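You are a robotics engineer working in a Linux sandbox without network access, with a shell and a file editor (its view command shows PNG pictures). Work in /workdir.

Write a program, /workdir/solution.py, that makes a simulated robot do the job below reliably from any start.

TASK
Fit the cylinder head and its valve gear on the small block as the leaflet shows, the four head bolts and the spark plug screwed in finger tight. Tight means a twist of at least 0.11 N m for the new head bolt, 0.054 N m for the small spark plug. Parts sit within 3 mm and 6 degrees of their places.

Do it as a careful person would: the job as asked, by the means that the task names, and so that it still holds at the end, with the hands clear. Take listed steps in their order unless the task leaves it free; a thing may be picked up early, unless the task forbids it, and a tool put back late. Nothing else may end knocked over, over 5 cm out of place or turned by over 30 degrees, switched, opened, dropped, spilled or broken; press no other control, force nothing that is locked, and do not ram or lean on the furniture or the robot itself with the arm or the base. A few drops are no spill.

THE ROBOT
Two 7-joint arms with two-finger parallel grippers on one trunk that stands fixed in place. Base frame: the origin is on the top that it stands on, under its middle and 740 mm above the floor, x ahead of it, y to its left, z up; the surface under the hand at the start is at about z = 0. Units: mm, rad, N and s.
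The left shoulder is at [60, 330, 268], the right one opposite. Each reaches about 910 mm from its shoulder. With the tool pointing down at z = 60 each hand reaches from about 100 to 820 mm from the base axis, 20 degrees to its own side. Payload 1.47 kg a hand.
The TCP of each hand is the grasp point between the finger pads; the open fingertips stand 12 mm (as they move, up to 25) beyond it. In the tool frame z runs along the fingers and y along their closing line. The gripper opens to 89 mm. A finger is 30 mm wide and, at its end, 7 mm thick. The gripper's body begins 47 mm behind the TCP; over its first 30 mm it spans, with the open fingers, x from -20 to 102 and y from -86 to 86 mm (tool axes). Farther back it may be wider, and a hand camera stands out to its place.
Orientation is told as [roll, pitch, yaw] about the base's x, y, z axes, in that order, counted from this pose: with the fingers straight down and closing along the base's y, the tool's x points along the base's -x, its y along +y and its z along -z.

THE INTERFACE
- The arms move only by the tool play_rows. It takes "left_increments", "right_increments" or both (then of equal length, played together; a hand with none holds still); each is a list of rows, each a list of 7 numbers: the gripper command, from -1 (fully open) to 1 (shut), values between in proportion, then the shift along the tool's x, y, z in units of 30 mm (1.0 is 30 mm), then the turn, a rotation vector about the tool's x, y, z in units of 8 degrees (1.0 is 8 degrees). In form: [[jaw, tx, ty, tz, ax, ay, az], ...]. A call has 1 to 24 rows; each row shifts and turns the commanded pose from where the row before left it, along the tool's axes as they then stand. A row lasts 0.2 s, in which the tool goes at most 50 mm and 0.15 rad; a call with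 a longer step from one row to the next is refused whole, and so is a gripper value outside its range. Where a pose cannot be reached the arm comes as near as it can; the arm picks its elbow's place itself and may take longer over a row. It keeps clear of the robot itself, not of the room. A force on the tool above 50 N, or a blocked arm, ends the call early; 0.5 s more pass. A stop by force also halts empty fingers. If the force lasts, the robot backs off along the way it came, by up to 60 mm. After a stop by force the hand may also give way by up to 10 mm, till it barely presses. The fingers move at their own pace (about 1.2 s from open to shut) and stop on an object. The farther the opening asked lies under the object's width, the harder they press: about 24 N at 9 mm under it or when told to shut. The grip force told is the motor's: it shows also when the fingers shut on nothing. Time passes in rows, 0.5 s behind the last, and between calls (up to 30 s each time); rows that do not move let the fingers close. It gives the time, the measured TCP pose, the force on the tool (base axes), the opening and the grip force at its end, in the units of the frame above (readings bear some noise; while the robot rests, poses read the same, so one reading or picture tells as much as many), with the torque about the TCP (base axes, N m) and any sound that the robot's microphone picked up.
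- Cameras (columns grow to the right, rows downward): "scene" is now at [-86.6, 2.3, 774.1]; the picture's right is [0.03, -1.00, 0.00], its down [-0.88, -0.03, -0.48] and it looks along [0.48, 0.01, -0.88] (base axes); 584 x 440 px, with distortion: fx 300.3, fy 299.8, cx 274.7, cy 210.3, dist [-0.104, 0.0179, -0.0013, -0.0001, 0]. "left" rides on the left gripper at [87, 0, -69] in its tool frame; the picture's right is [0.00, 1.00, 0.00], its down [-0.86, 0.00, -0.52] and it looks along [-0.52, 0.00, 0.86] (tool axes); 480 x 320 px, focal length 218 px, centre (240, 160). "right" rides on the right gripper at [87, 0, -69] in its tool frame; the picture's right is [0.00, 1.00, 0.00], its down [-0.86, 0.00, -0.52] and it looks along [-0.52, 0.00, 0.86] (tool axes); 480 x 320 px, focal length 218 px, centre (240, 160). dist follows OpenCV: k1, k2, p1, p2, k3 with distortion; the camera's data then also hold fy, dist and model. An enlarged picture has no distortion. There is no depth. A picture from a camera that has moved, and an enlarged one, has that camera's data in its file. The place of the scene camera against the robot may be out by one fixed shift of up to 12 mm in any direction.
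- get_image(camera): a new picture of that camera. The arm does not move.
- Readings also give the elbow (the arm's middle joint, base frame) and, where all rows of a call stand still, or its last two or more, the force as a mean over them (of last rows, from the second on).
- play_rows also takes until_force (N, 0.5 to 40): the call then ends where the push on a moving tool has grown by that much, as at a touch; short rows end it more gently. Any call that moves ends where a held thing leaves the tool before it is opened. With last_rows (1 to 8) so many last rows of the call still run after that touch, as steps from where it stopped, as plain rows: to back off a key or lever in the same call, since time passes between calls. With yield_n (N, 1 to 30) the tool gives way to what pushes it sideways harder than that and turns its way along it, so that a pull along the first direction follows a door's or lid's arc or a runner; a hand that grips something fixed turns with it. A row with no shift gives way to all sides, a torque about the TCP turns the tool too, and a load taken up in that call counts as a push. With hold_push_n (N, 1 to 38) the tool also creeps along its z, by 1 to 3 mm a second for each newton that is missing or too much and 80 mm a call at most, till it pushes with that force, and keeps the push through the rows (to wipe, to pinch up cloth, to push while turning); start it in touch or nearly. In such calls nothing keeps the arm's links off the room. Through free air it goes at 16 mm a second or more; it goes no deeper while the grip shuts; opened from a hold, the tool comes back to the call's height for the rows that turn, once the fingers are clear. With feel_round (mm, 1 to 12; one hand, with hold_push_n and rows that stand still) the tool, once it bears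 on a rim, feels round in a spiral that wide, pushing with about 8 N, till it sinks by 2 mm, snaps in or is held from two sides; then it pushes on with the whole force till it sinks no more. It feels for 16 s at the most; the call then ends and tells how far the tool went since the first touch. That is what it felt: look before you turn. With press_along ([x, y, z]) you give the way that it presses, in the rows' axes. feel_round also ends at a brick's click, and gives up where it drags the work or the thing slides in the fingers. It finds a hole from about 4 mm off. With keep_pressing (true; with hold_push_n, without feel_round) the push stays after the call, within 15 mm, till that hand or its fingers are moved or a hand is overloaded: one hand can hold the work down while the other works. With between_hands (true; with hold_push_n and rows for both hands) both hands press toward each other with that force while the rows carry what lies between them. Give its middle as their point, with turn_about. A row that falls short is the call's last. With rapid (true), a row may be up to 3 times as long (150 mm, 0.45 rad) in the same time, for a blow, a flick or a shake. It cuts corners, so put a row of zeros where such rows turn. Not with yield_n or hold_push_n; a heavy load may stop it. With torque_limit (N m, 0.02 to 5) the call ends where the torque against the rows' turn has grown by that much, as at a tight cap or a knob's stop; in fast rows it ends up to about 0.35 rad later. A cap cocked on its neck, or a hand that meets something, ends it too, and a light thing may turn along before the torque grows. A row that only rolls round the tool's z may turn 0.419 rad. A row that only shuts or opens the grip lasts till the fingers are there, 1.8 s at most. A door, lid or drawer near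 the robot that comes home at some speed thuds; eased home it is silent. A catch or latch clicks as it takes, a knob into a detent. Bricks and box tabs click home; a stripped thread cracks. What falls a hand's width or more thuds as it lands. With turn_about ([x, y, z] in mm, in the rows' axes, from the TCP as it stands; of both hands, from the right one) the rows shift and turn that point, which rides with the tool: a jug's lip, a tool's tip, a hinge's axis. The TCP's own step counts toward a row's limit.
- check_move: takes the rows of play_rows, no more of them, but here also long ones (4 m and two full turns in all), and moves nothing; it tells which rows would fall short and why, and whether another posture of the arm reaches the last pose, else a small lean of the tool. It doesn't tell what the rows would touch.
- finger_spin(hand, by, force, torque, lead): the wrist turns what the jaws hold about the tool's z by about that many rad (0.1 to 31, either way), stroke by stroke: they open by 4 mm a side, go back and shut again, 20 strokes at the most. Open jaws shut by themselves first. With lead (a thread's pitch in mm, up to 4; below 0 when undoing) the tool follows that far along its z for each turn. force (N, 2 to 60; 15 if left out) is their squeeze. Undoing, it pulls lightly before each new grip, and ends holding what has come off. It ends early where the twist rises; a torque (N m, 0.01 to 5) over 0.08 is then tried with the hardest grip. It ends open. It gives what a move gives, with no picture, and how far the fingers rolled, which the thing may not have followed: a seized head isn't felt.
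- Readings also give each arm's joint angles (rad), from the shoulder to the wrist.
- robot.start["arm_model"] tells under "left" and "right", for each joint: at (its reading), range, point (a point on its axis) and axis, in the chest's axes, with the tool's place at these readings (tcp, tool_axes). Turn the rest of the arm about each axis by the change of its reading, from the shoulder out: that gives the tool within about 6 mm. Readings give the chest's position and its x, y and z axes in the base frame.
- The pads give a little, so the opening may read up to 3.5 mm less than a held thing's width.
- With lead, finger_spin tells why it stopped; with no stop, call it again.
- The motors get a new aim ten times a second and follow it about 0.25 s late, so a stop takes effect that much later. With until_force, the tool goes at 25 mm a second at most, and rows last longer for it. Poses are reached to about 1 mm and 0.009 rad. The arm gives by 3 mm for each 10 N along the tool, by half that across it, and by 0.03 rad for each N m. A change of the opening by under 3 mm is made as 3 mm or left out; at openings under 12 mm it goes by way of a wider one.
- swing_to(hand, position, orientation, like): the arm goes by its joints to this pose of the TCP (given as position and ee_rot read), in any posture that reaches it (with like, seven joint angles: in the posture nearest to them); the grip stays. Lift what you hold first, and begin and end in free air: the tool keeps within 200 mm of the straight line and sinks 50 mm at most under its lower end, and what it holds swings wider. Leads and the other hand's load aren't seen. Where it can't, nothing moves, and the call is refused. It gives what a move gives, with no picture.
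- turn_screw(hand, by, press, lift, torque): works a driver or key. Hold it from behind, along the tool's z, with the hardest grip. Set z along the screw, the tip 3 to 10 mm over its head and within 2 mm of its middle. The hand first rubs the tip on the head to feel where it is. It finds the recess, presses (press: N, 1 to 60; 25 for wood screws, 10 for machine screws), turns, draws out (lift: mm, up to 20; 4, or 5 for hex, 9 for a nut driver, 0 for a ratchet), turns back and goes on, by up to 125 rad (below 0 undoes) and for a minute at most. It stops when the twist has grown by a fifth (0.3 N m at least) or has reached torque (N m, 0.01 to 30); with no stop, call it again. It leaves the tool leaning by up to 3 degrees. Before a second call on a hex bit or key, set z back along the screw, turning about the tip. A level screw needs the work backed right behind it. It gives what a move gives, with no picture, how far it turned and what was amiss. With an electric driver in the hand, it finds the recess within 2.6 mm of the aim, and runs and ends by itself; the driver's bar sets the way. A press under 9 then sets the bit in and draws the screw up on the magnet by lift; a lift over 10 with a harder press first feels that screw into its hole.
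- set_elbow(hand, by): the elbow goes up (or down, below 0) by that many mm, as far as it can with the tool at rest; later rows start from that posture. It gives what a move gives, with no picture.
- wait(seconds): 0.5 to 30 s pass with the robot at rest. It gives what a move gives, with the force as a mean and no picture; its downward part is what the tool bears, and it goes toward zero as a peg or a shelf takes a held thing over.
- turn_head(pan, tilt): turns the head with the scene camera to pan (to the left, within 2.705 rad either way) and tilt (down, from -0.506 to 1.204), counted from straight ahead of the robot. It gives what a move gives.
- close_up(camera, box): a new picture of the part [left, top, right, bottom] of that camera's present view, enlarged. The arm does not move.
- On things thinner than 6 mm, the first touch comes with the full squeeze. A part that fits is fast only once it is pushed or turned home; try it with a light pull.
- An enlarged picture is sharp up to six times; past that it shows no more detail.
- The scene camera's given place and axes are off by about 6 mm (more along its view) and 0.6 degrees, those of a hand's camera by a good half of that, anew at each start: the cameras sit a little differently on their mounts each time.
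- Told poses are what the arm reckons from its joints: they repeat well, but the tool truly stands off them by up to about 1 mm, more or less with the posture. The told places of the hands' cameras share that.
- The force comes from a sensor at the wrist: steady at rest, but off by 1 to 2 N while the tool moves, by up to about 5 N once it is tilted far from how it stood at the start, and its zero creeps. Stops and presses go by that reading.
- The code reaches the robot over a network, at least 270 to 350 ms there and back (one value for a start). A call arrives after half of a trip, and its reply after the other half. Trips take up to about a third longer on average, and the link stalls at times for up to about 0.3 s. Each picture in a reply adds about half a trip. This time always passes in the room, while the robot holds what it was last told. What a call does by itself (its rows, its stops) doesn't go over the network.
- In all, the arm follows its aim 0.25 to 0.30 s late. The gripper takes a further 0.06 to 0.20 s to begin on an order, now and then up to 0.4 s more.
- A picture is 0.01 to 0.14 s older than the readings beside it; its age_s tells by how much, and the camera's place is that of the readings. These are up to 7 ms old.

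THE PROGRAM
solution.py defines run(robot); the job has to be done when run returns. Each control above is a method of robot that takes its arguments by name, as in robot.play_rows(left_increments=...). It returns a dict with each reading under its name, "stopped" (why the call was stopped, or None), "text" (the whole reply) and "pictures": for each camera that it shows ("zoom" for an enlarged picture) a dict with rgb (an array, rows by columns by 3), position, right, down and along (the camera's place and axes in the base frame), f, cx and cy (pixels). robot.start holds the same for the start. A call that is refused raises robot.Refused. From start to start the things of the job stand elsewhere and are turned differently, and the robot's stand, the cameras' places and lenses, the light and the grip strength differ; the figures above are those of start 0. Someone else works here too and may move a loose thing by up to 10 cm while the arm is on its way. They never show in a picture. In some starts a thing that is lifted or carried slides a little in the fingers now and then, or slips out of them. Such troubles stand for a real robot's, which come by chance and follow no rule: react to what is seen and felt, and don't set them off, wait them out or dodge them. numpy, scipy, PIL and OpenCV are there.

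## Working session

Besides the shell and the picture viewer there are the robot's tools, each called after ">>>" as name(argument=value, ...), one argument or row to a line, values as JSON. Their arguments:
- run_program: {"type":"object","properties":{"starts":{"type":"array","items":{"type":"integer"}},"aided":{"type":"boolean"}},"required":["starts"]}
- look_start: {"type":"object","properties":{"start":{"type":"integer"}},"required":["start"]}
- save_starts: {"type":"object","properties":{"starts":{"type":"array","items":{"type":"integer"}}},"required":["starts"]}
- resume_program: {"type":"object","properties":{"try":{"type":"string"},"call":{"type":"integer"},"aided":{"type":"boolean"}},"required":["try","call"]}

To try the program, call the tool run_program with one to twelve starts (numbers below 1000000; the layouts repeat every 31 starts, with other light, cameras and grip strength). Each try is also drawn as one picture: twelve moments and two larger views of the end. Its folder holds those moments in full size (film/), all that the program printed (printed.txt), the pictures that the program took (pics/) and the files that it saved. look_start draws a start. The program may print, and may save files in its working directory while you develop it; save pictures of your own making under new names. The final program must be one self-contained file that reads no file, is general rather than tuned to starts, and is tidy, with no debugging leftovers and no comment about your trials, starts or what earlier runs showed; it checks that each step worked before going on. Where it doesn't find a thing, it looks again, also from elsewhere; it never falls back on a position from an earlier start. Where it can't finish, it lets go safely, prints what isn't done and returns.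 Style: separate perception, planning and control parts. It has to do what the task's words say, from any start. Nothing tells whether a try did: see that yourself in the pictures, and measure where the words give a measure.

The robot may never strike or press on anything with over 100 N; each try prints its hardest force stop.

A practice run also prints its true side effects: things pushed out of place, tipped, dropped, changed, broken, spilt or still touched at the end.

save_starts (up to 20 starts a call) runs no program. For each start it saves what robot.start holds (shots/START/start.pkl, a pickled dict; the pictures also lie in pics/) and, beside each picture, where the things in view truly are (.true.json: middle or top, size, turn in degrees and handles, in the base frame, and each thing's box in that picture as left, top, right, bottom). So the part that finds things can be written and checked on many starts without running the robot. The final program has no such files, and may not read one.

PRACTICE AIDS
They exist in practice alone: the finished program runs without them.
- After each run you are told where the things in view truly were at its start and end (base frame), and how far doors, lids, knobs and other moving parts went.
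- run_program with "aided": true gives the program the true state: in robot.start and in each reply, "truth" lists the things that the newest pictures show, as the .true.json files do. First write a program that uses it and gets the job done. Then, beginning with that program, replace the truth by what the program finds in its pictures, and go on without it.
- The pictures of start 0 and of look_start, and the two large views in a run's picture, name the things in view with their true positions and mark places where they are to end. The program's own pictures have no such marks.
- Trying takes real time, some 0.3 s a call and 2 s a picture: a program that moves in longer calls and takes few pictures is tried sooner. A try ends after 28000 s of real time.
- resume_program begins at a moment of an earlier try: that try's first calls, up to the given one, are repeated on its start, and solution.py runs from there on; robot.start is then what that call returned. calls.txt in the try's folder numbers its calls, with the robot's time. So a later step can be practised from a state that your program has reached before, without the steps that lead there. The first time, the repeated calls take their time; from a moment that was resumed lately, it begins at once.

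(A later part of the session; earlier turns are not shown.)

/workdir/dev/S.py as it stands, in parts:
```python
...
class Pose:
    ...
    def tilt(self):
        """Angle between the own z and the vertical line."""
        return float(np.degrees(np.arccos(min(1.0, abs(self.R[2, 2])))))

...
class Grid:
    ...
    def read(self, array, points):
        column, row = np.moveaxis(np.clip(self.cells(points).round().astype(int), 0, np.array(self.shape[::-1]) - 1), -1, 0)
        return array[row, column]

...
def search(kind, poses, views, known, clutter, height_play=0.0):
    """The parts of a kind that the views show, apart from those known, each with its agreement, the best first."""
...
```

>>> run_program(
  starts=[33,34,36,38,39,40,43,45,46,47,18,50],
  aided=true,
)

```text
start 33: the program ran to its end; ended at 4821 s after 2927 calls; force stops 0; side effects: none; picture: runs/032_start33/film.png
truly, at the start (base frame, mm): head dowel middle [428.0, 192.0, 12.0], turned -41.0 degrees; head gasket middle [411.0, 388.0, 15.0], turned -72.0 degrees; small cylinder head middle [226.0, 356.0, 23.0], turned -20.0 degrees; valve spring middle [606.0, -74.0, 11.0], turned 20.0 degrees; bucket tappet middle [216.0, 151.0, 8.0], turned 69.0 degrees; valve spring middle [191.0, -48.0, 11.0], turned -168.0 degrees; bucket tappet middle [406.0, -170.0, 8.0], turned 49.0 degrees; camshaft cap middle [465.0, 642.0, 7.0], turned -37.0 degrees; camshaft cap middle [552.0, 491.0, 7.0], turned 44.0 degrees; head washer middle [421.0, 109.0, 16.0], turned -102.0 degrees; head washer middle [412.0, 68.0, 16.0], turned -102.0 degrees; head washer middle [403.0, 27.0, 16.0], turned -102.0 degrees; head washer middle [394.0, -14.0, 16.0], turned -102.0 degrees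; new head bolt middle [486.0, 37.0, 49.0], turned -90.0 degrees; new head bolt middle [486.0, -11.0, 49.0], turned -73.0 degrees; new head bolt middle [486.0, -59.0, 49.0], turned -56.0 degrees
truly, at the end (base frame, mm): head dowel middle [370.0, 225.0, 80.0], turned -56.0 degrees; head dowel middle [344.0, -151.0, 5.0], turned 149.0 degrees; head gasket middle [335.0, 179.0, 81.0], turned -90.0 degrees; small cylinder head middle [336.0, 179.0, 105.0], turned -90.0 degrees; valve spring middle [336.0, 193.0, 105.0], turned 69.0 degrees; bucket tappet middle [336.0, 165.0, 110.0], turned 46.0 degrees; bucket tappet middle [336.0, 192.0, 110.0], turned 139.0 degrees; short camshaft middle [356.0, 285.0, 54.0], turned -81.0 degrees; camshaft cap middle [465.0, 642.0, 7.0], turned -37.0 degrees; camshaft cap middle [552.0, 491.0, 7.0], turned 44.0 degrees; head washer middle [421.0, 109.0, 16.0], turned -102.0 degrees; head washer middle [412.0, 68.0, 16.0], turned -102.0 degrees; head washer middle [403.0, 27.0, 16.0], turned -102.0 degrees; head washer middle [394.0, -14.0, 16.0], turned -102.0 degrees; new head bolt middle [486.0, 37.0, 49.0], turned -90.0 degrees; new head bolt middle [486.0, -11.0, 49.0], turned -73.0 degrees
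Trying again: the dowel slipped out of the fingers.
Trying again: the dowel is not where it was.
Trying again: the dowel is not where it was.
Trying again: the dowel is not where it was.
Trying again: the dowel is not where it was.
Trying again: the dowel is not where it was.
Trying again: the dowel is not where it was.
Trying again: the dowel is not where it was.
Trying again: no way to take the dowel.
Trying again: the dowel is not where it was.
Trying again: the dowel is not where it was.
Trying again: the spring slipped out of the fingers.
Trying again: the tappet slipped out of the fingers.
Trying again: the camshaft slipped out of the fingers.
rvey_poses(side, self.sweeps % 2) if hands.visit([tool]) for view in hands.arm.overview()]
                                                                   ~~~~~~~~~~~^^^^^^^^
  File "solution.py", line 1639, in visit
    return any(self.arm.can_reach(path) and self.arm.move(*path) for path in paths)
  File "solution.py", line 1639, in <genexpr>
    return any(self.arm.can_reach(path) and self.arm.move(*path) for path in paths)
               ~~~~~~~~~~~~~~~~~~^^^^^^
  File "solution.py", line 1531, in can_reach
    return 'fall short' not in self._call('check_move', **{f'{self.side}_increments': rows})['text']
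                               ~~~~~~~~~~^^^^^^^^^^^^^^^^^^^^^^^^^^^^^^^^^^^^^^^^^^^^^^^^^^^
  File "solution.py", line 2207, in _call
    if _tm.time()-_T0>_LIMIT: raise _Abort('time limit')
                              ^^^^^^^^^^^^^^^^^^^^^^^^^^
<run_path>._Abort: time limit

start 34: the program did not end by itself; ended at 1373 s after 1115 calls; force stops 0; side effects: none; picture: runs/032_start34/film.png
truly, at the start (base frame, mm): head dowel middle [467.0, -6.0, 12.0], turned 152.0 degrees; head dowel middle [356.0, -309.0, 12.0], turned 169.0 degrees; head gasket middle [394.0, 242.0, 15.0], turned -108.0 degrees; small cylinder head middle [172.0, -38.0, 23.0], turned 6.0 degrees; valve spring middle [198.0, 79.0, 11.0], turned -143.0 degrees; bucket tappet middle [317.0, -146.0, 8.0], turned 89.0 degrees; valve spring middle [441.0, 86.0, 11.0], turned 122.0 degrees; bucket tappet middle [349.0, -274.0, 8.0], turned -98.0 degrees; short camshaft middle [231.0, 465.0, 17.0], turned -79.0 degrees; camshaft cap middle [530.0, 394.0, 7.0], turned -74.0 degrees; camshaft cap middle [269.0, 300.0, 7.0], turned -107.0 degrees; head washer middle [414.0, -138.0, 16.0], turned -92.0 degrees; head washer middle [412.0, -180.0, 16.0], turned -92.0 degrees; head washer middle [411.0, -222.0, 16.0], turned -92.0 degrees; head washer middle [410.0, -264.0, 16.0], turned -92.0 degrees; new head bolt middle [499.0, -84.0, 49.0], turned -92.0 degrees
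truly, at the end (base frame, mm): head dowel middle [477.0, -49.0, 5.0], turned -26.0 degrees; head dowel middle [370.0, 75.0, 80.0], turned -161.0 degrees; head gasket middle [335.0, 29.0, 81.0], turned -90.0 degrees; small cylinder head middle [315.0, 21.0, 105.0], turned -77.0 degrees; valve spring middle [198.0, 79.0, 11.0], turned -143.0 degrees; bucket tappet middle [317.0, -146.0, 8.0], turned 89.0 degrees; valve spring middle [441.0, 86.0, 11.0], turned 122.0 degrees; bucket tappet middle [349.0, -274.0, 8.0], turned -98.0 degrees; short camshaft middle [231.0, 465.0, 17.0], turned -79.0 degrees; camshaft cap middle [530.0, 394.0, 7.0], turned -74.0 degrees; camshaft cap middle [269.0, 300.0, 7.0], turned -107.0 degrees; head washer middle [410.0, -264.0, 16.0], turned -92.0 degrees; new head bolt middle [499.0, -84.0, 49.0], turned -92.0 degrees; new head bolt middle [498.0, -132.0, 49.0], turned -75.0 degrees; new head bolt middle [496.0, -180.0, 49.0], turned -58.0 degrees; new head bolt middle [495.0, -228.0, 49.0], turned -41.0 degrees
Trying again: the dowel slipped out of the fingers.
Trying again: the head has moved.
Trying again: the head is not where it was.
Trying again: the head slipped out of the fingers.

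start 36: the program ran to its end; ended at 3231 s after 1405 calls; force stops 1, the hardest at 50 N; side effects: none; picture: runs/032_start36/film.png
truly, at the start (base frame, mm): head gasket middle [362.0, 432.0, 15.0], turned -95.0 degrees; valve spring middle [316.0, 252.0, 11.0], turned -70.0 degrees; bucket tappet middle [385.0, 194.0, 8.0], turned -165.0 degrees; valve spring middle [308.0, 192.0, 11.0], turned 84.0 degrees; bucket tappet middle [214.0, 104.0, 8.0], turned -177.0 degrees; camshaft cap middle [335.0, 673.0, 7.0], turned -97.0 degrees; camshaft cap middle [457.0, 539.0, 7.0], turned -68.0 degrees; head washer middle [299.0, 59.0, 16.0], turned -83.0 degrees; head washer middle [304.0, 17.0, 16.0], turned -83.0 degrees; head washer middle [309.0, -24.0, 16.0], turned -83.0 degrees; head washer middle [314.0, -66.0, 16.0], turned -83.0 degrees; new head bolt middle [385.0, 86.0, 49.0], turned -88.0 degrees; new head bolt middle [387.0, 38.0, 49.0], turned -71.0 degrees; new head bolt middle [388.0, -10.0, 49.0], turned -54.0 degrees; new head bolt middle [389.0, -58.0, 49.0], turned -37.0 degrees; small spark plug middle [108.0, 2.0, 43.0], turned -108.0 degrees
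truly, at the end (base frame, mm): head gasket middle [235.0, 230.0, 81.0], turned -90.0 degrees; small cylinder head middle [235.0, 230.0, 105.0], turned -90.0 degrees; valve spring middle [235.0, 217.0, 105.0], turned 23.0 degrees; bucket tappet middle [235.0, 217.0, 110.0], turned 60.0 degrees; valve spring middle [235.0, 244.0, 105.0], turned 170.0 degrees; bucket tappet middle [235.0, 245.0, 110.0], turned -179.0 degrees; short camshaft middle [235.0, 233.0, 128.0], turned -90.0 degrees; camshaft cap middle [235.0, 268.0, 135.0], turned 88.0 degrees; camshaft cap middle [235.0, 192.0, 135.0], turned -90.0 degrees; new head bolt middle [255.0, 268.0, 122.0], turned -29.0 degrees; new head bolt middle [215.0, 268.0, 119.0], turned 45.0 degrees; new head bolt middle [255.0, 192.0, 122.0], turned -90.0 degrees; new head bolt middle [215.0, 192.0, 122.0], turned -30.0 degrees; small spark plug middle [208.0, 230.0, 131.0], turned -66.0 degrees; pin rack middle [200.0, -705.0, 8.0], turned -90.0 degrees; camshaft cradle middle [219.0, 551.0, 14.0], turned -78.0 degrees
Trying again: the dowel slipped out of the fingers.
Trying again: no way to take the dowel.
Trying again: no view of the dowel.
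Trying again: the spring slipped out of the fingers.
Trying again: the tappet slipped out of the fingers.
Trying again: the cap slipped out of the fingers.
Trying again: the cap slipped out of the fingers.
Trying again: the washer slipped out of the fingers.
Trying again: the bolt slipped out of the fingers.
Trying again: the plug slipped out of the fingers.

start 38: the program ran to its end; ended at 3567 s after 2307 calls; force stops 0; side effects: none; picture: runs/032_start38/film.png
truly, at the start (base frame, mm): head dowel middle [268.0, -168.0, 12.0], turned 53.0 degrees; head dowel middle [256.0, 307.0, 20.0], turned 56.0 degrees; head gasket middle [409.0, 406.0, 15.0], turned -94.0 degrees; small cylinder head middle [402.0, 601.0, 23.0], turned -43.0 degrees; bucket tappet middle [186.0, 265.0, 8.0], turned -173.0 degrees; valve spring middle [138.0, 240.0, 11.0], turned 95.0 degrees; bucket tappet middle [424.0, 237.0, 8.0], turned -127.0 degrees; short camshaft middle [272.0, 582.0, 26.0], turned -89.0 degrees; head washer middle [355.0, 94.0, 16.0], turned -81.0 degrees; head washer middle [362.0, 52.0, 16.0], turned -81.0 degrees; head washer middle [368.0, 11.0, 16.0], turned -81.0 degrees; head washer middle [375.0, -30.0, 16.0], turned -81.0 degrees; new head bolt middle [447.0, 59.0, 49.0], turned -93.0 degrees; new head bolt middle [445.0, 11.0, 49.0], turned -76.0 degrees; new head bolt middle [443.0, -37.0, 49.0], turned -59.0 degrees; new head bolt middle [441.0, -85.0, 49.0], turned -42.0 degrees
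truly, at the end (base frame, mm): head dowel middle [250.0, 206.0, 80.0], turned -62.0 degrees; head gasket middle [285.0, 230.0, 81.0], turned -90.0 degrees; small cylinder head middle [286.0, 230.0, 105.0], turned -90.0 degrees; bucket tappet middle [286.0, 216.0, 110.0], turned -120.0 degrees; short camshaft middle [286.0, 232.0, 128.0], turned -90.0 degrees; camshaft cap middle [285.0, 192.0, 135.0], turned 91.0 degrees; camshaft cap middle [286.0, 268.0, 135.0], turned 90.0 degrees; head washer middle [305.0, 268.0, 143.0], turned -60.0 degrees; head washer middle [265.0, 192.0, 143.0], turned 1.0 degrees; new head bolt middle [265.0, 192.0, 122.0], turned -89.0 degrees; new head bolt middle [305.0, 268.0, 122.0], turned -29.0 degrees; new head bolt middle [305.0, 192.0, 122.0], turned 30.0 degrees; small spark plug middle [278.0, -21.0, 43.0], turned -91.0 degrees; dowel rack middle [279.0, 24.0, 9.0], turned -91.0 degrees; pin rack middle [250.0, -705.0, 8.0], turned -90.0 degrees; washer rest middle [365.0, 32.0, 7.0], turned -81.0 degrees
Trying again: the fingers met something.
Trying again: the fingers met something.
Trying again: the spring slipped out of the fingers.
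Trying again: no view of the spring.
Trying again: no view of the spring.
Trying again: no view of the spring.
Trying again: the spring has moved.
Trying again: the tappet slipped out of the fingers.
Trying again: something lies under the cap.
Trying again: no view of the cap.
Trying again: the cap slipped out of the fingers.
Trying again: the bolt slipped out of the fingers.
Trying again: no way to take the bolt.
Trying again: no way to take the bolt.
Trying again: no way to take the bolt.
Trying again: no way to take the bolt.
t(tools) else []
                                                 ~~~~~~~~~~~^^^^^^^
  File "solution.py", line 1639, in visit
    return any(self.arm.can_reach(path) and self.arm.move(*path) for path in paths)
  File "solution.py", line 1639, in <genexpr>
    return any(self.arm.can_reach(path) and self.arm.move(*path) for path in paths)
                                            ~~~~~~~~~~~~~^^^^^^^
  File "solution.py", line 1538, in move
    reply = self._play([row for row, _ in batch], **guard)
  File "solution.py", line 1512, in _play
    return self._call('play_rows', **{f'{self.side}_increments': rows}, **options)
           ~~~~~~~~~~^^^^^^^^^^^^^^^^^^^^^^^^^^^^^^^^^^^^^^^^^^^^^^^^^^^^^^^^^^^^^
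  File "solution.py", line 2207, in _call
    if _tm.time()-_T0>_LIMIT: raise _Abort('time limit')
                              ^^^^^^^^^^^^^^^^^^^^^^^^^^
<run_path>._Abort: time limit

start 39: the program ran to its end; ended at 3721 s after 2888 calls; force stops 0; side effects: none; picture: runs/032_start39/film.png
truly, at the start (base frame, mm): head dowel middle [432.0, -110.0, 12.0], turned -54.0 degrees; head gasket middle [402.0, 173.0, 15.0], turned -72.0 degrees; small cylinder head middle [142.0, 175.0, 23.0], turned 153.0 degrees; valve spring middle [188.0, -236.0, 11.0], turned 82.0 degrees; bucket tappet middle [359.0, -194.0, 8.0], turned 7.0 degrees; valve spring middle [484.0, -10.0, 11.0], turned 37.0 degrees; bucket tappet middle [63.0, -204.0, 8.0], turned 85.0 degrees; short camshaft middle [475.0, 305.0, 17.0], turned -177.0 degrees; camshaft cap middle [301.0, 464.0, 7.0], turned -38.0 degrees; camshaft cap middle [406.0, 422.0, 7.0], turned 113.0 degrees; head washer middle [424.0, -190.0, 16.0], turned -96.0 degrees; head washer middle [420.0, -232.0, 16.0], turned -96.0 degrees; head washer middle [416.0, -273.0, 16.0], turned -96.0 degrees; head washer middle [412.0, -315.0, 16.0], turned -96.0 degrees; new head bolt middle [490.0, -207.0, 49.0], turned -90.0 degrees; new head bolt middle [489.0, -255.0, 49.0], turned -73.0 degrees
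truly, at the end (base frame, mm): head dowel middle [300.0, -44.0, 80.0], turned -79.0 degrees; head gasket middle [335.0, -20.0, 81.0], turned -90.0 degrees; small cylinder head middle [336.0, -19.0, 105.0], turned -90.0 degrees; bucket tappet middle [335.0, -5.0, 110.0], turned 68.0 degrees; valve spring middle [336.0, -6.0, 105.0], turned 68.0 degrees; bucket tappet middle [336.0, -33.0, 110.0], turned -106.0 degrees; short camshaft middle [336.0, -16.0, 128.0], turned -90.0 degrees; camshaft cap middle [336.0, -57.0, 135.0], turned 90.0 degrees; camshaft cap middle [336.0, 18.0, 135.0], turned 90.0 degrees; head washer middle [356.0, 18.0, 143.0], turned -105.0 degrees; head washer middle [355.0, -58.0, 143.0], turned 116.0 degrees; new head bolt middle [355.0, -58.0, 122.0], turned 30.0 degrees; new head bolt middle [315.0, -58.0, 122.0], turned -30.0 degrees; new head bolt middle [315.0, 18.0, 122.0], turned -15.0 degrees; new head bolt middle [355.0, 18.0, 122.0], turned 30.0 degrees; small spark plug middle [309.0, -19.0, 131.0], turned -43.0 degrees
Trying again: the dowel slipped out of the fingers.
Trying again: the dowel has moved.
Trying again: the head is not where it was.
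Trying again: the head slipped out of the fingers.
Trying again: the tappet slipped out of the fingers.
Trying again: the tappet slipped out of the fingers.
Trying again: the cap slipped out of the fingers.
Trying again: the washer slipped out of the fingers.
Trying again: no way to take the washer.
Trying again: no way to take the washer.
Trying again: the fingers met something.
Trying again: no way to take the washer.
Trying again: no way to take the washer.
Trying again: no way to take the washer.
Trying again: the washer has moved.
Trying again: the fingers missed the washer.
Trying again: the fingers missed the washer.
Trying again: the bolt slipped out of the fingers.
Trying again: the bolt slipped out of the fingers.
Trying again: the bolt slipped out of the fingers.
Trying again: the plug slipped out of the fingers.
Trying again: no way to take the plug.
Trying again: the plug has moved.

start 40: the program did not end by itself; ended at 1012 s after 754 calls; force stops 0; side effects: none; picture: runs/032_start40/film.png
truly, at the start (base frame, mm): head dowel middle [319.0, -95.0, 12.0], turned 97.0 degrees; head dowel middle [80.0, -144.0, 12.0], turned -108.0 degrees; head gasket middle [376.0, 336.0, 15.0], turned -107.0 degrees; small cylinder head middle [213.0, 274.0, 23.0], turned -160.0 degrees; valve spring middle [161.0, 53.0, 11.0], turned 152.0 degrees; bucket tappet middle [414.0, 109.0, 8.0], turned -75.0 degrees; valve spring middle [207.0, -61.0, 11.0], turned -76.0 degrees; bucket tappet middle [244.0, -309.0, 8.0], turned -146.0 degrees; short camshaft middle [395.0, 200.0, 21.0], turned -152.0 degrees; camshaft cap middle [401.0, 513.0, 7.0], turned -66.0 degrees; camshaft cap middle [193.0, 391.0, 7.0], turned 44.0 degrees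; head washer middle [364.0, -32.0, 16.0], turned -89.0 degrees; head washer middle [364.0, -74.0, 16.0], turned -89.0 degrees; head washer middle [365.0, -116.0, 16.0], turned -89.0 degrees; head washer middle [365.0, -158.0, 16.0], turned -89.0 degrees; new head bolt middle [445.0, 34.0, 49.0], turned -89.0 degrees
truly, at the end (base frame, mm): head dowel middle [489.0, 137.0, 12.0], turned 122.0 degrees; head dowel middle [320.0, 175.0, 80.0], turned -138.0 degrees; head gasket middle [288.0, 128.0, 81.0], turned -86.0 degrees; small cylinder head middle [263.0, 249.0, 32.0], turned 172.0 degrees; valve spring middle [161.0, 53.0, 11.0], turned 152.0 degrees; bucket tappet middle [414.0, 109.0, 8.0], turned -75.0 degrees; valve spring middle [207.0, -61.0, 11.0], turned -76.0 degrees; bucket tappet middle [244.0, -309.0, 8.0], turned -146.0 degrees; short camshaft middle [395.0, 200.0, 21.0], turned -152.0 degrees; camshaft cap middle [401.0, 513.0, 7.0], turned -66.0 degrees; head washer middle [364.0, -32.0, 16.0], turned -89.0 degrees; head washer middle [364.0, -74.0, 16.0], turned -89.0 degrees; head washer middle [365.0, -116.0, 16.0], turned -89.0 degrees; head washer middle [365.0, -158.0, 16.0], turned -89.0 degrees; new head bolt middle [445.0, 34.0, 49.0], turned -89.0 degrees; new head bolt middle [446.0, -14.0, 49.0], turned -72.0 degrees
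Trying again: the dowel slipped out of the fingers.
Trying again: the dowel has moved.
Trying again: the fingers missed the dowel.
Trying again: no way to take the dowel.
Trying again: the head slipped out of the fingers.

start 43: the program ran to its end; ended at 2375 s after 1264 calls; force stops 0; side effects: none; picture: runs/032_start43/film.png
truly, at the start (base frame, mm): head dowel middle [483.0, 124.0, 12.0], turned 155.0 degrees; head dowel middle [460.0, -3.0, 12.0], turned 159.0 degrees; head gasket middle [403.0, 294.0, 15.0], turned -102.0 degrees; small cylinder head middle [192.0, 217.0, 23.0], turned 133.0 degrees; valve spring middle [215.0, -9.0, 11.0], turned 147.0 degrees; bucket tappet middle [160.0, 24.0, 8.0], turned -121.0 degrees; valve spring middle [334.0, -34.0, 11.0], turned -160.0 degrees; bucket tappet middle [125.0, -141.0, 8.0], turned -160.0 degrees; short camshaft middle [384.0, 583.0, 17.0], turned -39.0 degrees; camshaft cap middle [577.0, 456.0, 7.0], turned 4.0 degrees; camshaft cap middle [241.0, 345.0, 7.0], turned 107.0 degrees; head washer middle [414.0, -73.0, 16.0], turned -93.0 degrees; head washer middle [412.0, -115.0, 16.0], turned -93.0 degrees; head washer middle [410.0, -157.0, 16.0], turned -93.0 degrees; head washer middle [408.0, -199.0, 16.0], turned -93.0 degrees; new head bolt middle [495.0, -121.0, 49.0], turned -93.0 degrees
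truly, at the end (base frame, mm): head dowel middle [370.0, 125.0, 80.0], turned -69.0 degrees; head dowel middle [300.0, 56.0, 80.0], turned 95.0 degrees; head gasket middle [346.0, 82.0, 91.0], turned -91.0 degrees; small cylinder head middle [212.0, 268.0, 23.0], turned -131.0 degrees; valve spring middle [215.0, -9.0, 11.0], turned 147.0 degrees; bucket tappet middle [160.0, 24.0, 8.0], turned -121.0 degrees; valve spring middle [334.0, -34.0, 11.0], turned -160.0 degrees; bucket tappet middle [125.0, -141.0, 8.0], turned -160.0 degrees; short camshaft middle [384.0, 583.0, 17.0], turned -39.0 degrees; camshaft cap middle [577.0, 456.0, 7.0], turned 4.0 degrees; camshaft cap middle [241.0, 345.0, 7.0], turned 107.0 degrees; head washer middle [414.0, -73.0, 16.0], turned -93.0 degrees; head washer middle [412.0, -115.0, 16.0], turned -93.0 degrees; head washer middle [410.0, -157.0, 16.0], turned -93.0 degrees; head washer middle [408.0, -199.0, 16.0], turned -93.0 degrees; new head bolt middle [495.0, -121.0, 49.0], turned -93.0 degrees
Trying again: the dowel slipped out of the fingers.
Trying again: the gasket slipped out of the fingers.
Trying again: the head slipped out of the fingers.
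Stopped: no head is in sight. Not done: fit a head; fit a spring; fit a spring; fit a tappet; fit a tappet; fit a camshaft; fit a cap; fit a cap; fit a washer; fit a washer; fit a washer; fit a washer; fit a bolt; fit a bolt; fit a bolt; fit a bolt; fit a plug.

start 45: the program ran to its end; ended at 1812 s after 1332 calls; force stops 0; side effects: none; picture: runs/032_start45/film.png
truly, at the start (base frame, mm): head dowel middle [549.0, -326.0, 12.0], turned 55.0 degrees; head gasket middle [386.0, 169.0, 15.0], turned -94.0 degrees; small cylinder head middle [154.0, 107.0, 23.0], turned 64.0 degrees; valve spring middle [366.0, -80.0, 11.0], turned -85.0 degrees; bucket tappet middle [354.0, -419.0, 8.0], turned 37.0 degrees; valve spring middle [365.0, -177.0, 11.0], turned -160.0 degrees; bucket tappet middle [438.0, -420.0, 8.0], turned -14.0 degrees; short camshaft middle [199.0, 254.0, 26.0], turned -95.0 degrees; camshaft cap middle [439.0, 310.0, 7.0], turned -22.0 degrees; camshaft cap middle [371.0, 303.0, 7.0], turned 98.0 degrees; head washer middle [385.0, -233.0, 16.0], turned -91.0 degrees; head washer middle [384.0, -275.0, 16.0], turned -91.0 degrees; head washer middle [384.0, -317.0, 16.0], turned -91.0 degrees; head washer middle [383.0, -359.0, 16.0], turned -91.0 degrees; new head bolt middle [450.0, -223.0, 49.0], turned -90.0 degrees; new head bolt middle [450.0, -271.0, 49.0], turned -73.0 degrees
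truly, at the end (base frame, mm): head dowel middle [128.0, -96.0, 5.0], turned -51.0 degrees; head dowel middle [320.0, -25.0, 80.0], turned -169.0 degrees; head gasket middle [285.0, -70.0, 81.0], turned -90.0 degrees; small cylinder head middle [197.0, 47.0, 31.0], turned 14.0 degrees; valve spring middle [366.0, -80.0, 11.0], turned -85.0 degrees; bucket tappet middle [354.0, -419.0, 8.0], turned 37.0 degrees; valve spring middle [365.0, -177.0, 11.0], turned -160.0 degrees; bucket tappet middle [438.0, -420.0, 8.0], turned -14.0 degrees; short camshaft middle [199.0, 254.0, 26.0], turned -95.0 degrees; camshaft cap middle [439.0, 310.0, 7.0], turned -22.0 degrees; camshaft cap middle [371.0, 303.0, 7.0], turned 98.0 degrees; head washer middle [385.0, -233.0, 16.0], turned -91.0 degrees; head washer middle [384.0, -275.0, 16.0], turned -91.0 degrees; head washer middle [384.0, -317.0, 16.0], turned -91.0 degrees; head washer middle [383.0, -359.0, 16.0], turned -91.0 degrees; new head bolt middle [450.0, -223.0, 49.0], turned -90.0 degrees
Trying again: the dowel slipped out of the fingers.
Trying again: the dowel has moved.
Trying again: the dowel is not where it was.
Trying again: the head slipped out of the fingers.
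Stopped: no head is in sight. Not done: fit a head; fit a spring; fit a spring; fit a tappet; fit a tappet; fit a camshaft; fit a cap; fit a cap; fit a washer; fit a washer; fit a washer; fit a washer; fit a bolt; fit a bolt; fit a bolt; fit a bolt; fit a plug.

start 46: the program ran to its end; ended at 2808 s after 2038 calls; force stops 0; side effects: none; picture: runs/032_start46/film.png
truly, at the start (base frame, mm): head dowel middle [634.0, -253.0, 12.0], turned -175.0 degrees; head dowel middle [472.0, -75.0, 12.0], turned 143.0 degrees; head gasket middle [461.0, 189.0, 15.0], turned -93.0 degrees; small cylinder head middle [309.0, 199.0, 23.0], turned -73.0 degrees; valve spring middle [363.0, -399.0, 11.0], turned -16.0 degrees; bucket tappet middle [560.0, -251.0, 8.0], turned -44.0 degrees; valve spring middle [229.0, 27.0, 11.0], turned 48.0 degrees; bucket tappet middle [499.0, -113.0, 8.0], turned -114.0 degrees; short camshaft middle [251.0, 380.0, 26.0], turned -102.0 degrees; camshaft cap middle [482.0, 306.0, 7.0], turned -81.0 degrees; camshaft cap middle [98.0, 153.0, 7.0], turned 16.0 degrees; head washer middle [418.0, -188.0, 16.0], turned -120.0 degrees; head washer middle [397.0, -225.0, 16.0], turned -120.0 degrees; head washer middle [376.0, -261.0, 16.0], turned -120.0 degrees; head washer middle [355.0, -297.0, 16.0], turned -120.0 degrees; new head bolt middle [485.0, -178.0, 49.0], turned -88.0 degrees
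truly, at the end (base frame, mm): head dowel middle [300.0, -44.0, 80.0], turned -11.0 degrees; head dowel middle [370.0, 25.0, 80.0], turned -146.0 degrees; head gasket middle [335.0, -19.0, 81.0], turned -90.0 degrees; small cylinder head middle [334.0, -20.0, 105.0], turned -90.0 degrees; bucket tappet middle [335.0, -5.0, 110.0], turned 65.0 degrees; bucket tappet middle [334.0, -33.0, 110.0], turned -41.0 degrees; short camshaft middle [334.0, -16.0, 127.0], turned -90.0 degrees; camshaft cap middle [334.0, 19.0, 135.0], turned -89.0 degrees; camshaft cap middle [334.0, -58.0, 135.0], turned -89.0 degrees; head washer middle [315.0, 18.0, 143.0], turned 148.0 degrees; head washer middle [315.0, -59.0, 143.0], turned -2.0 degrees; head washer middle [355.0, 18.0, 143.0], turned -55.0 degrees; head washer middle [355.0, -58.0, 143.0], turned -179.0 degrees; new head bolt middle [315.0, 18.0, 122.0], turned -131.0 degrees; new head bolt middle [355.0, -58.0, 122.0], turned -30.0 degrees; new head bolt middle [315.0, -58.0, 122.0], turned -30.0 degrees
Trying again: the gasket slipped out of the fingers.
Trying again: the spring slipped out of the fingers.
Trying again: the tappet slipped out of the fingers.
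Trying again: the tappet slipped out of the fingers.
Trying again: the camshaft slipped out of the fingers.
Trying again: the cap slipped out of the fingers.
Trying again: the cap slipped out of the fingers.
Trying again: the bolt slipped out of the fingers.
Trying again: the plug slipped out of the fingers.
Trying again: the plug is not where it was.

start 47: the program ran to its end; ended at 5134 s after 3047 calls; force stops 0; side effects: none; picture: runs/032_start47/film.png
truly, at the start (base frame, mm): head dowel middle [303.0, -329.0, 12.0], turned 59.0 degrees; head gasket middle [455.0, 114.0, 15.0], turned -68.0 degrees; small cylinder head middle [128.0, 124.0, 23.0], turned -120.0 degrees; valve spring middle [460.0, -115.0, 11.0], turned -22.0 degrees; bucket tappet middle [565.0, -251.0, 8.0], turned 115.0 degrees; valve spring middle [412.0, -404.0, 11.0], turned -158.0 degrees; bucket tappet middle [322.0, -249.0, 8.0], turned -125.0 degrees; short camshaft middle [357.0, 330.0, 26.0], turned -76.0 degrees; camshaft cap middle [479.0, 288.0, 7.0], turned -26.0 degrees; camshaft cap middle [473.0, 395.0, 7.0], turned 46.0 degrees; head washer middle [425.0, -182.0, 16.0], turned -90.0 degrees; head washer middle [425.0, -224.0, 16.0], turned -90.0 degrees; head washer middle [425.0, -266.0, 16.0], turned -90.0 degrees; head washer middle [425.0, -308.0, 16.0], turned -90.0 degrees; new head bolt middle [488.0, -167.0, 49.0], turned -87.0 degrees; new head bolt middle [490.0, -215.0, 49.0], turned -70.0 degrees
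truly, at the end (base frame, mm): head gasket middle [335.0, -20.0, 81.0], turned -90.0 degrees; small cylinder head middle [335.0, -19.0, 105.0], turned -90.0 degrees; valve spring middle [335.0, -4.0, 105.0], turned 168.0 degrees; bucket tappet middle [428.0, -150.0, 11.0], turned 89.0 degrees; valve spring middle [335.0, -32.0, 105.0], turned 45.0 degrees; bucket tappet middle [335.0, -4.0, 110.0], turned -45.0 degrees; short camshaft middle [335.0, -16.0, 127.0], turned -90.0 degrees; camshaft cap middle [335.0, 19.0, 135.0], turned -90.0 degrees; camshaft cap middle [380.0, 130.0, 10.0], turned 77.0 degrees; head washer middle [424.0, -183.0, 16.0], turned -90.0 degrees; head washer middle [424.0, -224.0, 16.0], turned -90.0 degrees; head washer middle [424.0, -266.0, 16.0], turned -90.0 degrees; head washer middle [425.0, -308.0, 16.0], turned -90.0 degrees; new head bolt middle [489.0, -167.0, 49.0], turned -90.0 degrees; new head bolt middle [491.0, -215.0, 49.0], turned -70.0 degrees; new head bolt middle [493.0, -263.0, 49.0], turned -53.0 degrees
Trying again: the head slipped out of the fingers.
Trying again: the head slipped out of the fingers.
Trying again: the spring slipped out of the fingers.
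Trying again: the tappet slipped out of the fingers.
Trying again: the tappet is not where it was.
Trying again: the tappet is not where it was.
Trying again: the fingers met something.
Trying again: the fingers met something.
Trying again: the tappet is not where it was.
Trying again: the fingers met something.
Trying again: the fingers met something.
Trying again: the tappet is not where it was.
Trying again: the tappet is not where it was.
Trying again: the cap slipped out of the fingers.
Trying again: the cap is not where it was.
Trying again: the cap slipped out of the fingers.
Trying again: the cap does not go in.
Trying again: no way to take the cap.
Trying again: no way to take the cap.
Trying again: no way to take the cap.
self.sweep_bench())
                          ~~~~~~~~~~~~~~~~^^
  File "solution.py", line 1802, in sweep_bench
    own = [view for tool in survey_poses(side, self.sweeps % 2) if hands.visit([tool]) for view in hands.arm.overview()]
                                                                                                   ~~~~~~~~~~~~~~~~~~^^
  File "solution.py", line 1598, in overview
    return self.pictures(102, 6, 276, tiles=2)
           ~~~~~~~~~~~~~^^^^^^^^^^^^^^^^^^^^^^
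  File "solution.py", line 2203, in g
    r=f(self,*a,**k); after(self,r,*a,**k); return r
  File "solution.py", line 1592, in pictures
    reply = self._call('close_up', camera=self.side, box=[x, y, x + wide, y + high])
  File "solution.py", line 2207, in _call
    if _tm.time()-_T0>_LIMIT: raise _Abort('time limit')
                              ^^^^^^^^^^^^^^^^^^^^^^^^^^
<run_path>._Abort: time limit

start 18: the program ran to its end; ended at 5206 s after 3162 calls; force stops 0; side effects: none; picture: runs/032_start18/film.png
truly, at the start (base frame, mm): head dowel middle [323.0, -44.0, 20.0], turned 43.0 degrees; head gasket middle [389.0, 224.0, 15.0], turned -84.0 degrees; small cylinder head middle [73.0, 206.0, 23.0], turned -170.0 degrees; valve spring middle [309.0, -341.0, 11.0], turned -80.0 degrees; bucket tappet middle [560.0, -120.0, 8.0], turned -47.0 degrees; valve spring middle [475.0, -333.0, 11.0], turned -178.0 degrees; bucket tappet middle [290.0, -195.0, 8.0], turned 106.0 degrees; short camshaft middle [441.0, 490.0, 17.0], turned -110.0 degrees; camshaft cap middle [204.0, 342.0, 7.0], turned -83.0 degrees; camshaft cap middle [220.0, 159.0, 7.0], turned -51.0 degrees; head washer middle [365.0, -159.0, 16.0], turned -101.0 degrees; head washer middle [358.0, -200.0, 16.0], turned -101.0 degrees; head washer middle [350.0, -241.0, 16.0], turned -101.0 degrees; head washer middle [342.0, -282.0, 16.0], turned -101.0 degrees; new head bolt middle [435.0, -143.0, 49.0], turned -90.0 degrees; new head bolt middle [435.0, -191.0, 49.0], turned -73.0 degrees
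truly, at the end (base frame, mm): head gasket middle [334.0, 90.0, 81.0], turned -49.0 degrees; small cylinder head middle [285.0, 29.0, 104.0], turned -90.0 degrees; valve spring middle [285.0, 43.0, 104.0], turned 17.0 degrees; bucket tappet middle [560.0, -120.0, 8.0], turned -47.0 degrees; valve spring middle [488.0, -202.0, 8.0], turned -180.0 degrees; bucket tappet middle [290.0, -195.0, 8.0], turned 106.0 degrees; short camshaft middle [441.0, 490.0, 17.0], turned -110.0 degrees; camshaft cap middle [204.0, 342.0, 7.0], turned -83.0 degrees; camshaft cap middle [290.0, 218.0, 7.0], turned -50.0 degrees; head washer middle [365.0, -159.0, 16.0], turned -101.0 degrees; head washer middle [358.0, -200.0, 16.0], turned -101.0 degrees; head washer middle [350.0, -241.0, 16.0], turned -101.0 degrees; head washer middle [342.0, -282.0, 16.0], turned -101.0 degrees; new head bolt middle [435.0, -143.0, 49.0], turned -90.0 degrees; new head bolt middle [435.0, -191.0, 49.0], turned -73.0 degrees; new head bolt middle [435.0, -239.0, 49.0], turned -56.0 degrees
Trying again: the dowel slipped out of the fingers.
Trying again: the dowel is not where it was.
Trying again: the dowel is not where it was.
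Trying again: the dowel is not where it was.
Trying again: the dowel is not where it was.
Trying again: the dowel is not where it was.
Trying again: the gasket slipped out of the fingers.
Trying again: the spring slipped out of the fingers.
Trying again: the fingers met something.
Trying again: no way to take the spring.
Trying again: no way to take the spring.
Trying again: no way to take the spring.
                                                                 ~~~~~~~~~~~^^^^^^^^
  File "solution.py", line 1639, in visit
    return any(self.arm.can_reach(path) and self.arm.move(*path) for path in paths)
  File "solution.py", line 1639, in <genexpr>
    return any(self.arm.can_reach(path) and self.arm.move(*path) for path in paths)
                                            ~~~~~~~~~~~~~^^^^^^^
  File "solution.py", line 1538, in move
    reply = self._play([row for row, _ in batch], **guard)
  File "solution.py", line 1512, in _play
    return self._call('play_rows', **{f'{self.side}_increments': rows}, **options)
           ~~~~~~~~~~^^^^^^^^^^^^^^^^^^^^^^^^^^^^^^^^^^^^^^^^^^^^^^^^^^^^^^^^^^^^^
  File "solution.py", line 2207, in _call
    if _tm.time()-_T0>_LIMIT: raise _Abort('time limit')
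                              ^^^^^^^^^^^^^^^^^^^^^^^^^^
<run_path>._Abort: time limit

start 50: the program ran to its end; ended at 4071 s after 3068 calls; force stops 0; side effects: none; picture: runs/032_start50/film.png
truly, at the start (base frame, mm): head dowel middle [264.0, -34.0, 12.0], turned -59.0 degrees; head gasket middle [415.0, 255.0, 15.0], turned -105.0 degrees; small cylinder head middle [280.0, 200.0, 23.0], turned -74.0 degrees; valve spring middle [384.0, -373.0, 11.0], turned 107.0 degrees; bucket tappet middle [428.0, -59.0, 8.0], turned -25.0 degrees; valve spring middle [164.0, -90.0, 11.0], turned 23.0 degrees; bucket tappet middle [189.0, -6.0, 8.0], turned -5.0 degrees; short camshaft middle [368.0, 552.0, 17.0], turned 46.0 degrees; camshaft cap middle [227.0, 419.0, 7.0], turned -4.0 degrees; camshaft cap middle [416.0, 403.0, 7.0], turned -160.0 degrees; head washer middle [428.0, -138.0, 16.0], turned -92.0 degrees; head washer middle [426.0, -180.0, 16.0], turned -92.0 degrees; head washer middle [424.0, -222.0, 16.0], turned -92.0 degrees; head washer middle [423.0, -264.0, 16.0], turned -92.0 degrees; new head bolt middle [495.0, -178.0, 49.0], turned -93.0 degrees; new head bolt middle [493.0, -226.0, 49.0], turned -76.0 degrees
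truly, at the end (base frame, mm): head dowel middle [370.0, 75.0, 80.0], turned 0.0 degrees; head gasket middle [335.0, 30.0, 81.0], turned -90.0 degrees; small cylinder head middle [335.0, 31.0, 105.0], turned -90.0 degrees; bucket tappet middle [335.0, 17.0, 110.0], turned 2.0 degrees; short camshaft middle [335.0, 34.0, 128.0], turned -90.0 degrees; camshaft cap middle [336.0, 69.0, 135.0], turned -90.0 degrees; camshaft cap middle [392.0, 281.0, 21.0], turned -29.0 degrees; head washer middle [428.0, -138.0, 16.0], turned -92.0 degrees; head washer middle [426.0, -180.0, 16.0], turned -92.0 degrees; head washer middle [424.0, -222.0, 16.0], turned -92.0 degrees; head washer middle [423.0, -264.0, 16.0], turned -92.0 degrees; new head bolt middle [495.0, -178.0, 49.0], turned -93.0 degrees; new head bolt middle [493.0, -226.0, 49.0], turned -76.0 degrees; new head bolt middle [490.0, -274.0, 49.0], turned -59.0 degrees; new head bolt middle [487.0, -322.0, 49.0], turned -42.0 degrees; small spark plug middle [356.0, -281.0, 43.0], turned -66.0 degrees
Trying again: the dowel slipped out of the fingers.
Trying again: the fingers missed the dowel.
Trying again: no way to take the dowel.
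Trying again: the dowel is not where it was.
Trying again: the dowel is not where it was.
Trying again: the dowel has moved.
Trying again: the fingers met something.
Trying again: the fingers met something.
Trying again: no way to take the dowel.
Trying again: the dowel is not where it was.
Trying again: the dowel is not where it was.
Trying again: no way to take the dowel.
Trying again: the spring slipped out of the fingers.
Trying again: the tappet slipped out of the fingers.
Trying again: the camshaft slipped out of the fingers.
Trying again: the cap is not where it was.
Trying again: the cap slipped out of the fingers.
Trying again: the cap is not where it was.
Trying again: the cap is not where it was.
Trying again: the cap is not where it was.
lution.py", line 1870, in look_at
    return hands.arm.pictures_of(corners, 12) if hands.visit(tools) else []
                                                 ~~~~~~~~~~~^^^^^^^
  File "solution.py", line 1639, in visit
    return any(self.arm.can_reach(path) and self.arm.move(*path) for path in paths)
  File "solution.py", line 1639, in <genexpr>
    return any(self.arm.can_reach(path) and self.arm.move(*path) for path in paths)
               ~~~~~~~~~~~~~~~~~~^^^^^^
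  File "solution.py", line 1531, in can_reach
    return 'fall short' not in self._call('check_move', **{f'{self.side}_increments': rows})['text']
                               ~~~~~~~~~~^^^^^^^^^^^^^^^^^^^^^^^^^^^^^^^^^^^^^^^^^^^^^^^^^^^
  File "solution.py", line 2207, in _call
    if _tm.time()-_T0>_LIMIT: raise _Abort('time limit')
                              ^^^^^^^^^^^^^^^^^^^^^^^^^^
<run_path>._Abort: time limit
```

```bash
cd /workdir; cat > dev/fs.py <<'E'
import sys,re,glob
for f in sorted(glob.glob(f'/workdir/runs/{sys.argv[1]}_start*/log.txt')):
    L=open(f).read().split('\n'); i=0
    for i,l in enumerate(L):
        m=re.search(r'FORCED (\w+) at \[(.*?)\] tilt(\d+)',l)
        if m:
            tr=next((x for x in L[i:] if 'truth #' in x),''); out='?'; n=0
            for x in L[i+1:]:
                if 'SETBACK' in x: n+=1
                if re.search(rf'placed .*{m[1]}.* ok',x) : out='ok'; break
                if 'GIVEN UP' in x or 'DEFEAT' in x or 'CRASH' in x: out='FAIL'; break
                if 'FORCED' in x: out='next'; break
            print(f.split('/')[-2][9:],l.split()[0],m[1],m[2].replace('.',''),f't{m[3]}',out,n-1,re.sub(r'array|np.float64|[. ]+(?=[,\]])| +','',tr[tr.find('truth'):])[5:150])
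E
python3 dev/fs.py 032; for s in 34 40; do tail -4 runs/032_start$s/log.txt | cut -c1-250; tail -3 runs/032_start$s/calls.txt | cut -c1-200; done
```

```text
18 140 dowel 288  65 127 t0 ok 0 #72[((323,-44,20),0)]believed[(([325,-44,20]),(1.0)),(([107,48,5]),(0.0))]
18 2450 gasket 284  30 126 t0 ok 0 #1441[((324,82,63),61)]believed[]
18 2587 spring  458 -216  125 t0 FAIL 4 #1476[((285,43,104),1),((488,-202,8),90)]believed[(([490,-202,9]),(0.0))]
33 134 dowel 398 -37 127 t0 ok 0 #72[((428,192,12),0),((344,-151,5),90)]believed[(([428,190,12]),(1.0)),(([346,-154,5]),(0.0))]
33 2294 spring 219 -26 125 t0 ok 0 #1375[((606,-74,11),0),((253,-43,8),90)]believed[(([606,-73,11]),(1.0))]
33 2689 tappet 294 153 167 t0 ok 0 #1558[((275,150,16),0),((336,194,110),0)]believed[(([274,151,12]),(1.0))]
33 2767 camshaft 336 181 181 t1 FAIL 0 #1588[((356,285,54),42)]believed[]
34 135 dowel 407  44 126 t0 ok 0 #75[((477,-49,5),90),((356,-309,12),0)]believed[(([355,-309,12]),(1.0))]
34 713 head 322  25 148 t0 ? 0 #402[((315,21,105),0)]believed[]
36 179 dowel  32 178 214 t24 ok 2 #79[]believed[(([-13,355,5]),(0.0))]
36 474 spring 236 244 162 t0 ok 0 #211[((352,244,8),90),((308,192,11),0)]believed[(([308,193,11]),(1.0)),(([353,245,9]),(0.0))]
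36 608 tappet 236 244 162 t0 ok 0 #250[((385,194,8),0),((236,244,110),0)]believed[(([386,195,8]),(1.0))]
36 825 cap 261 200 178 t0 next 0 #327[((236,270,135),0),((357,216,9),90)]believed[(([357,217,9]),(0.0))]
36 913 cap 233 -40 122 t0 ok 0 #349[((236,270,135),0),((211,-92,7),0)]believed[(([212,-91,7]),(1.0))]
36 976 washer 280 226 169 t0 ok 0 #371[((335,161,2),0),((304,17,16),0),((309,-24,16),0),((314,-66,16),0)]believed[(([310,-24,16]),(1.0)),(([314,-66,16]),(1.0)),(([304,18,16]),(1.0
36 1123 bolt 331 184 165 t1 ok 0 #411[((385,86,49),0),((359,231,7),86),((388,-10,49),0),((389,-58,49),0)]believed[(([385,87,48]),(1.0)),(([390,-57,48]),(1.0)),(([388,-9,48]),(1.0
36 1269 plug 212 206 232 t12 ok 0 #454[]believed[]
38 327 spring 227 329 125 t19 ok 4 #117[((286,244,105),0)]believed[(([151,415,9]),(0.0))]
38 488 tappet 395 235 123 t0 ok 0 #156[((186,265,8),0),((470,192,11),90)]believed[(([186,265,8]),(1.0)),(([470,192,11]),(0.0))]
38 863 cap 287 268 184 t0 ok 0 #259[]believed[(([90,580,7]),(1.0))]
38 1242 bolt 305 267 216 t0 ok 0 #416[((447,59,49),0),((358,220,7),86)]believed[(([441,-85,48]),(1.0)),(([443,-37,48]),(1.0)),(([448,58,48]),(1.0)),(([359,219,8]),(0.1))]
39 137 dowel 370  26 127 t0 ok 0 #75[((432,-110,12),0),((299,22,92),0)]believed[(([433,-110,12]),(1.0)),(([299,23,92]),(1.0))]
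39 312 head 234   8 141 t10 ok 0 #128[((194,32,23),0)]believed[(([195,32,23]),(1.0))]
39 465 tappet 162 -87 126 t9 next 0 #171[((335,-6,110),0),((96,-72,8),180)]believed[(([96,-71,8]),(1.0))]
39 496 tappet 264 -27 143 t0 ok 0 #183[((335,-6,110),0),((218,-26,8),180)]believed[(([218,-25,8]),(1.0))]
39 731 cap 371  80 184 t0 ok 0 #257[((350,140,9),90),((406,422,7),0)]believed[(([407,423,7]),(1.0)),(([351,140,9]),(0.0))]
39 2463 bolt  397 -125  173 t0 ok 0 #1207[((489,-209,49),0),((489,-256,49),0)]believed[(([488,-207,48]),(1.0)),(([489,-255,48]),(1.0)),(([403,-128,7]),(0.1))]
39 2609 plug 309 -18 232 t0 ok 2 #1252[]believed[(([276,8,16]),(0.0))]
40 135 dowel 321 175 128 t0 ok 2 #75[((489,137,12),31),((80,-144,12),0)]believed[(([80,-144,12]),(1.0))]
40 732 head 264 205 141 t8 ? 0 
43 135 dowel 427  52 127 t0 ok 0 #72[((483,124,12),0),((503,50,5),90)]believed[(([484,124,12]),(1.0)),(([504,50,5]),(0.0))]
43 285 gasket 335  80 125 t0 FAIL 0 #118[((339,85,92),10)]believed[]
43 786 head 283 124 147 t0 FAIL 0 #420[((212,268,23),180)]believed[]
45 140 dowel 196 -53 127 t0 ok 2 #72[((549,-326,12),0)]believed[(([129,-94,5]),(0.0))]
45 853 head 214  15 138 t0 FAIL 0 #487[((197,47,31),11)]believed[]
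46 203 gasket 461 190 116 t0 ok 0 #88[((462,189,15),0)]believed[(([461,190,15]),(1.0))]
46 326 spring 271   9 163 t0 ok 0 #125[((336,-6,105),0),((157,83,8),90)]believed[(([158,84,9]),(0.0))]
46 439 tappet  560 -249  213 t0 next 0 #154[((566,-245,8),0),((499,-113,8),0)]believed[(([499,-112,8]),(1.0)),(([566,-244,8]),(1.0))]
46 472 tappet 362 -18 163 t0 ok 0 #166[((412,-50,8),0),((499,-113,8),0)]believed[(([499,-112,8]),(1.0)),(([412,-50,8]),(1.0))]
46 576 camshaft 349 265 139 t3 ok 0 #201[((395,291,17),78)]believed[(([394,292,17]),(1.0))]
46 668 cap 477 274 122 t0 ok 0 #235[((488,311,7),0),((98,153,7),0)]believed[(([97,154,7]),(1.0)),(([487,312,7]),(1.0))]
46 732 cap 243 -11 157 t0 ok 0 #257[((335,18,135),0),((225,3,7),0)]believed[(([224,4,7]),(1.0))]
46 986 bolt 386 -78 215 t0 ok 0 #321[((438,-39,7),86)]believed[(([487,-226,48]),(1.0)),(([439,-39,7]),(0.1))]
46 1108 plug  305 -151  151 t12 FAIL 1 #352[]believed[]
47 234 head 244  20 149 t0 ok 1 #97[((173,83,23),0)]believed[(([173,83,23]),(1.0))]
47 353 spring  398 -133  124 t0 ok 0 #137[((335,-6,105),0),((406,-150,11),0)]believed[(([406,-150,11]),(1.0))]
47 448 tappet  482 -135  224 t7 FAIL 9 #164[((428,-150,11),90),((335,-5,110),0)]believed[(([427,-150,11]),(0.0))]
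47 2026 cap 466 233 122 t0 next 1 #1094[((479,288,7),0),((475,284,21),0)]believed[(([479,289,7]),(1.0))]
47 2118 cap 333  78 182 t0 ok 2 #1125[((327,108,9),90),((381,130,10),174)]believed[(([380,131,7]),(1.0)),(([326,108,9]),(0.0))]
50 141 dowel  342 -298  127 t0 FAIL 8 #72[((264,-34,12),0),((304,-353,5),90)]believed[(([264,-34,12]),(1.0)),(([393,-41,13]),(0.0))]
50 1517 spring  392 -349  125 t0 ok 0 #830[((383,-372,11),0),((335,45,105),0)]believed[(([381,-372,11]),(1.0))]
50 1601 tappet 405 -40 132 t0 ok 0 #857[((430,-42,11),90),((336,44,110),0)]believed[(([430,-42,11]),(0.0))]
50 1708 camshaft 443 392 149 t30 ok 0 #889[((305,389,20),156)]believed[(([303,389,17]),(1.0))]
50 1869 cap 391 227 123 t0 ok 0 #954[((227,419,7),0),((392,281,21),0)]believed[(([228,419,7]),(1.0))]
 887  1078 2416 WORK #496 [((315, 21, 105), 0)] believed []
 961  1173 2516 SURVEY missing [('head', 1)]
 970  1198 2819 WORK #547 [((315, 21, 105), 0)] believed []
1106  1338 2978 SURVEY missing [('head', 1)]
1113 1369.8 s check_move
1114 1372.5 s play_rows
1115 1372.8 s close_up
 728   974 1841   gripped #394 head [214.5 274.6  23. ] w30.8 F[-0.8 -0.9  0.9] true[-1.5 -0.6 -0. ] t0
 730   977 1843   lifted #395 head [215.2 274.2  52.2] w30.8 F[ 0.5 -0.8 -5.8] true[-1.2 -0.2 -0.2] t0
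 732   982 1846 FORCED head at [264. 205. 141.] tilt8
 732   982 1846 SETBACK the head slipped out of the fingers
752 1008.2 s check_move
753 1010.9 s play_rows
754 1011.2 s close_up
```

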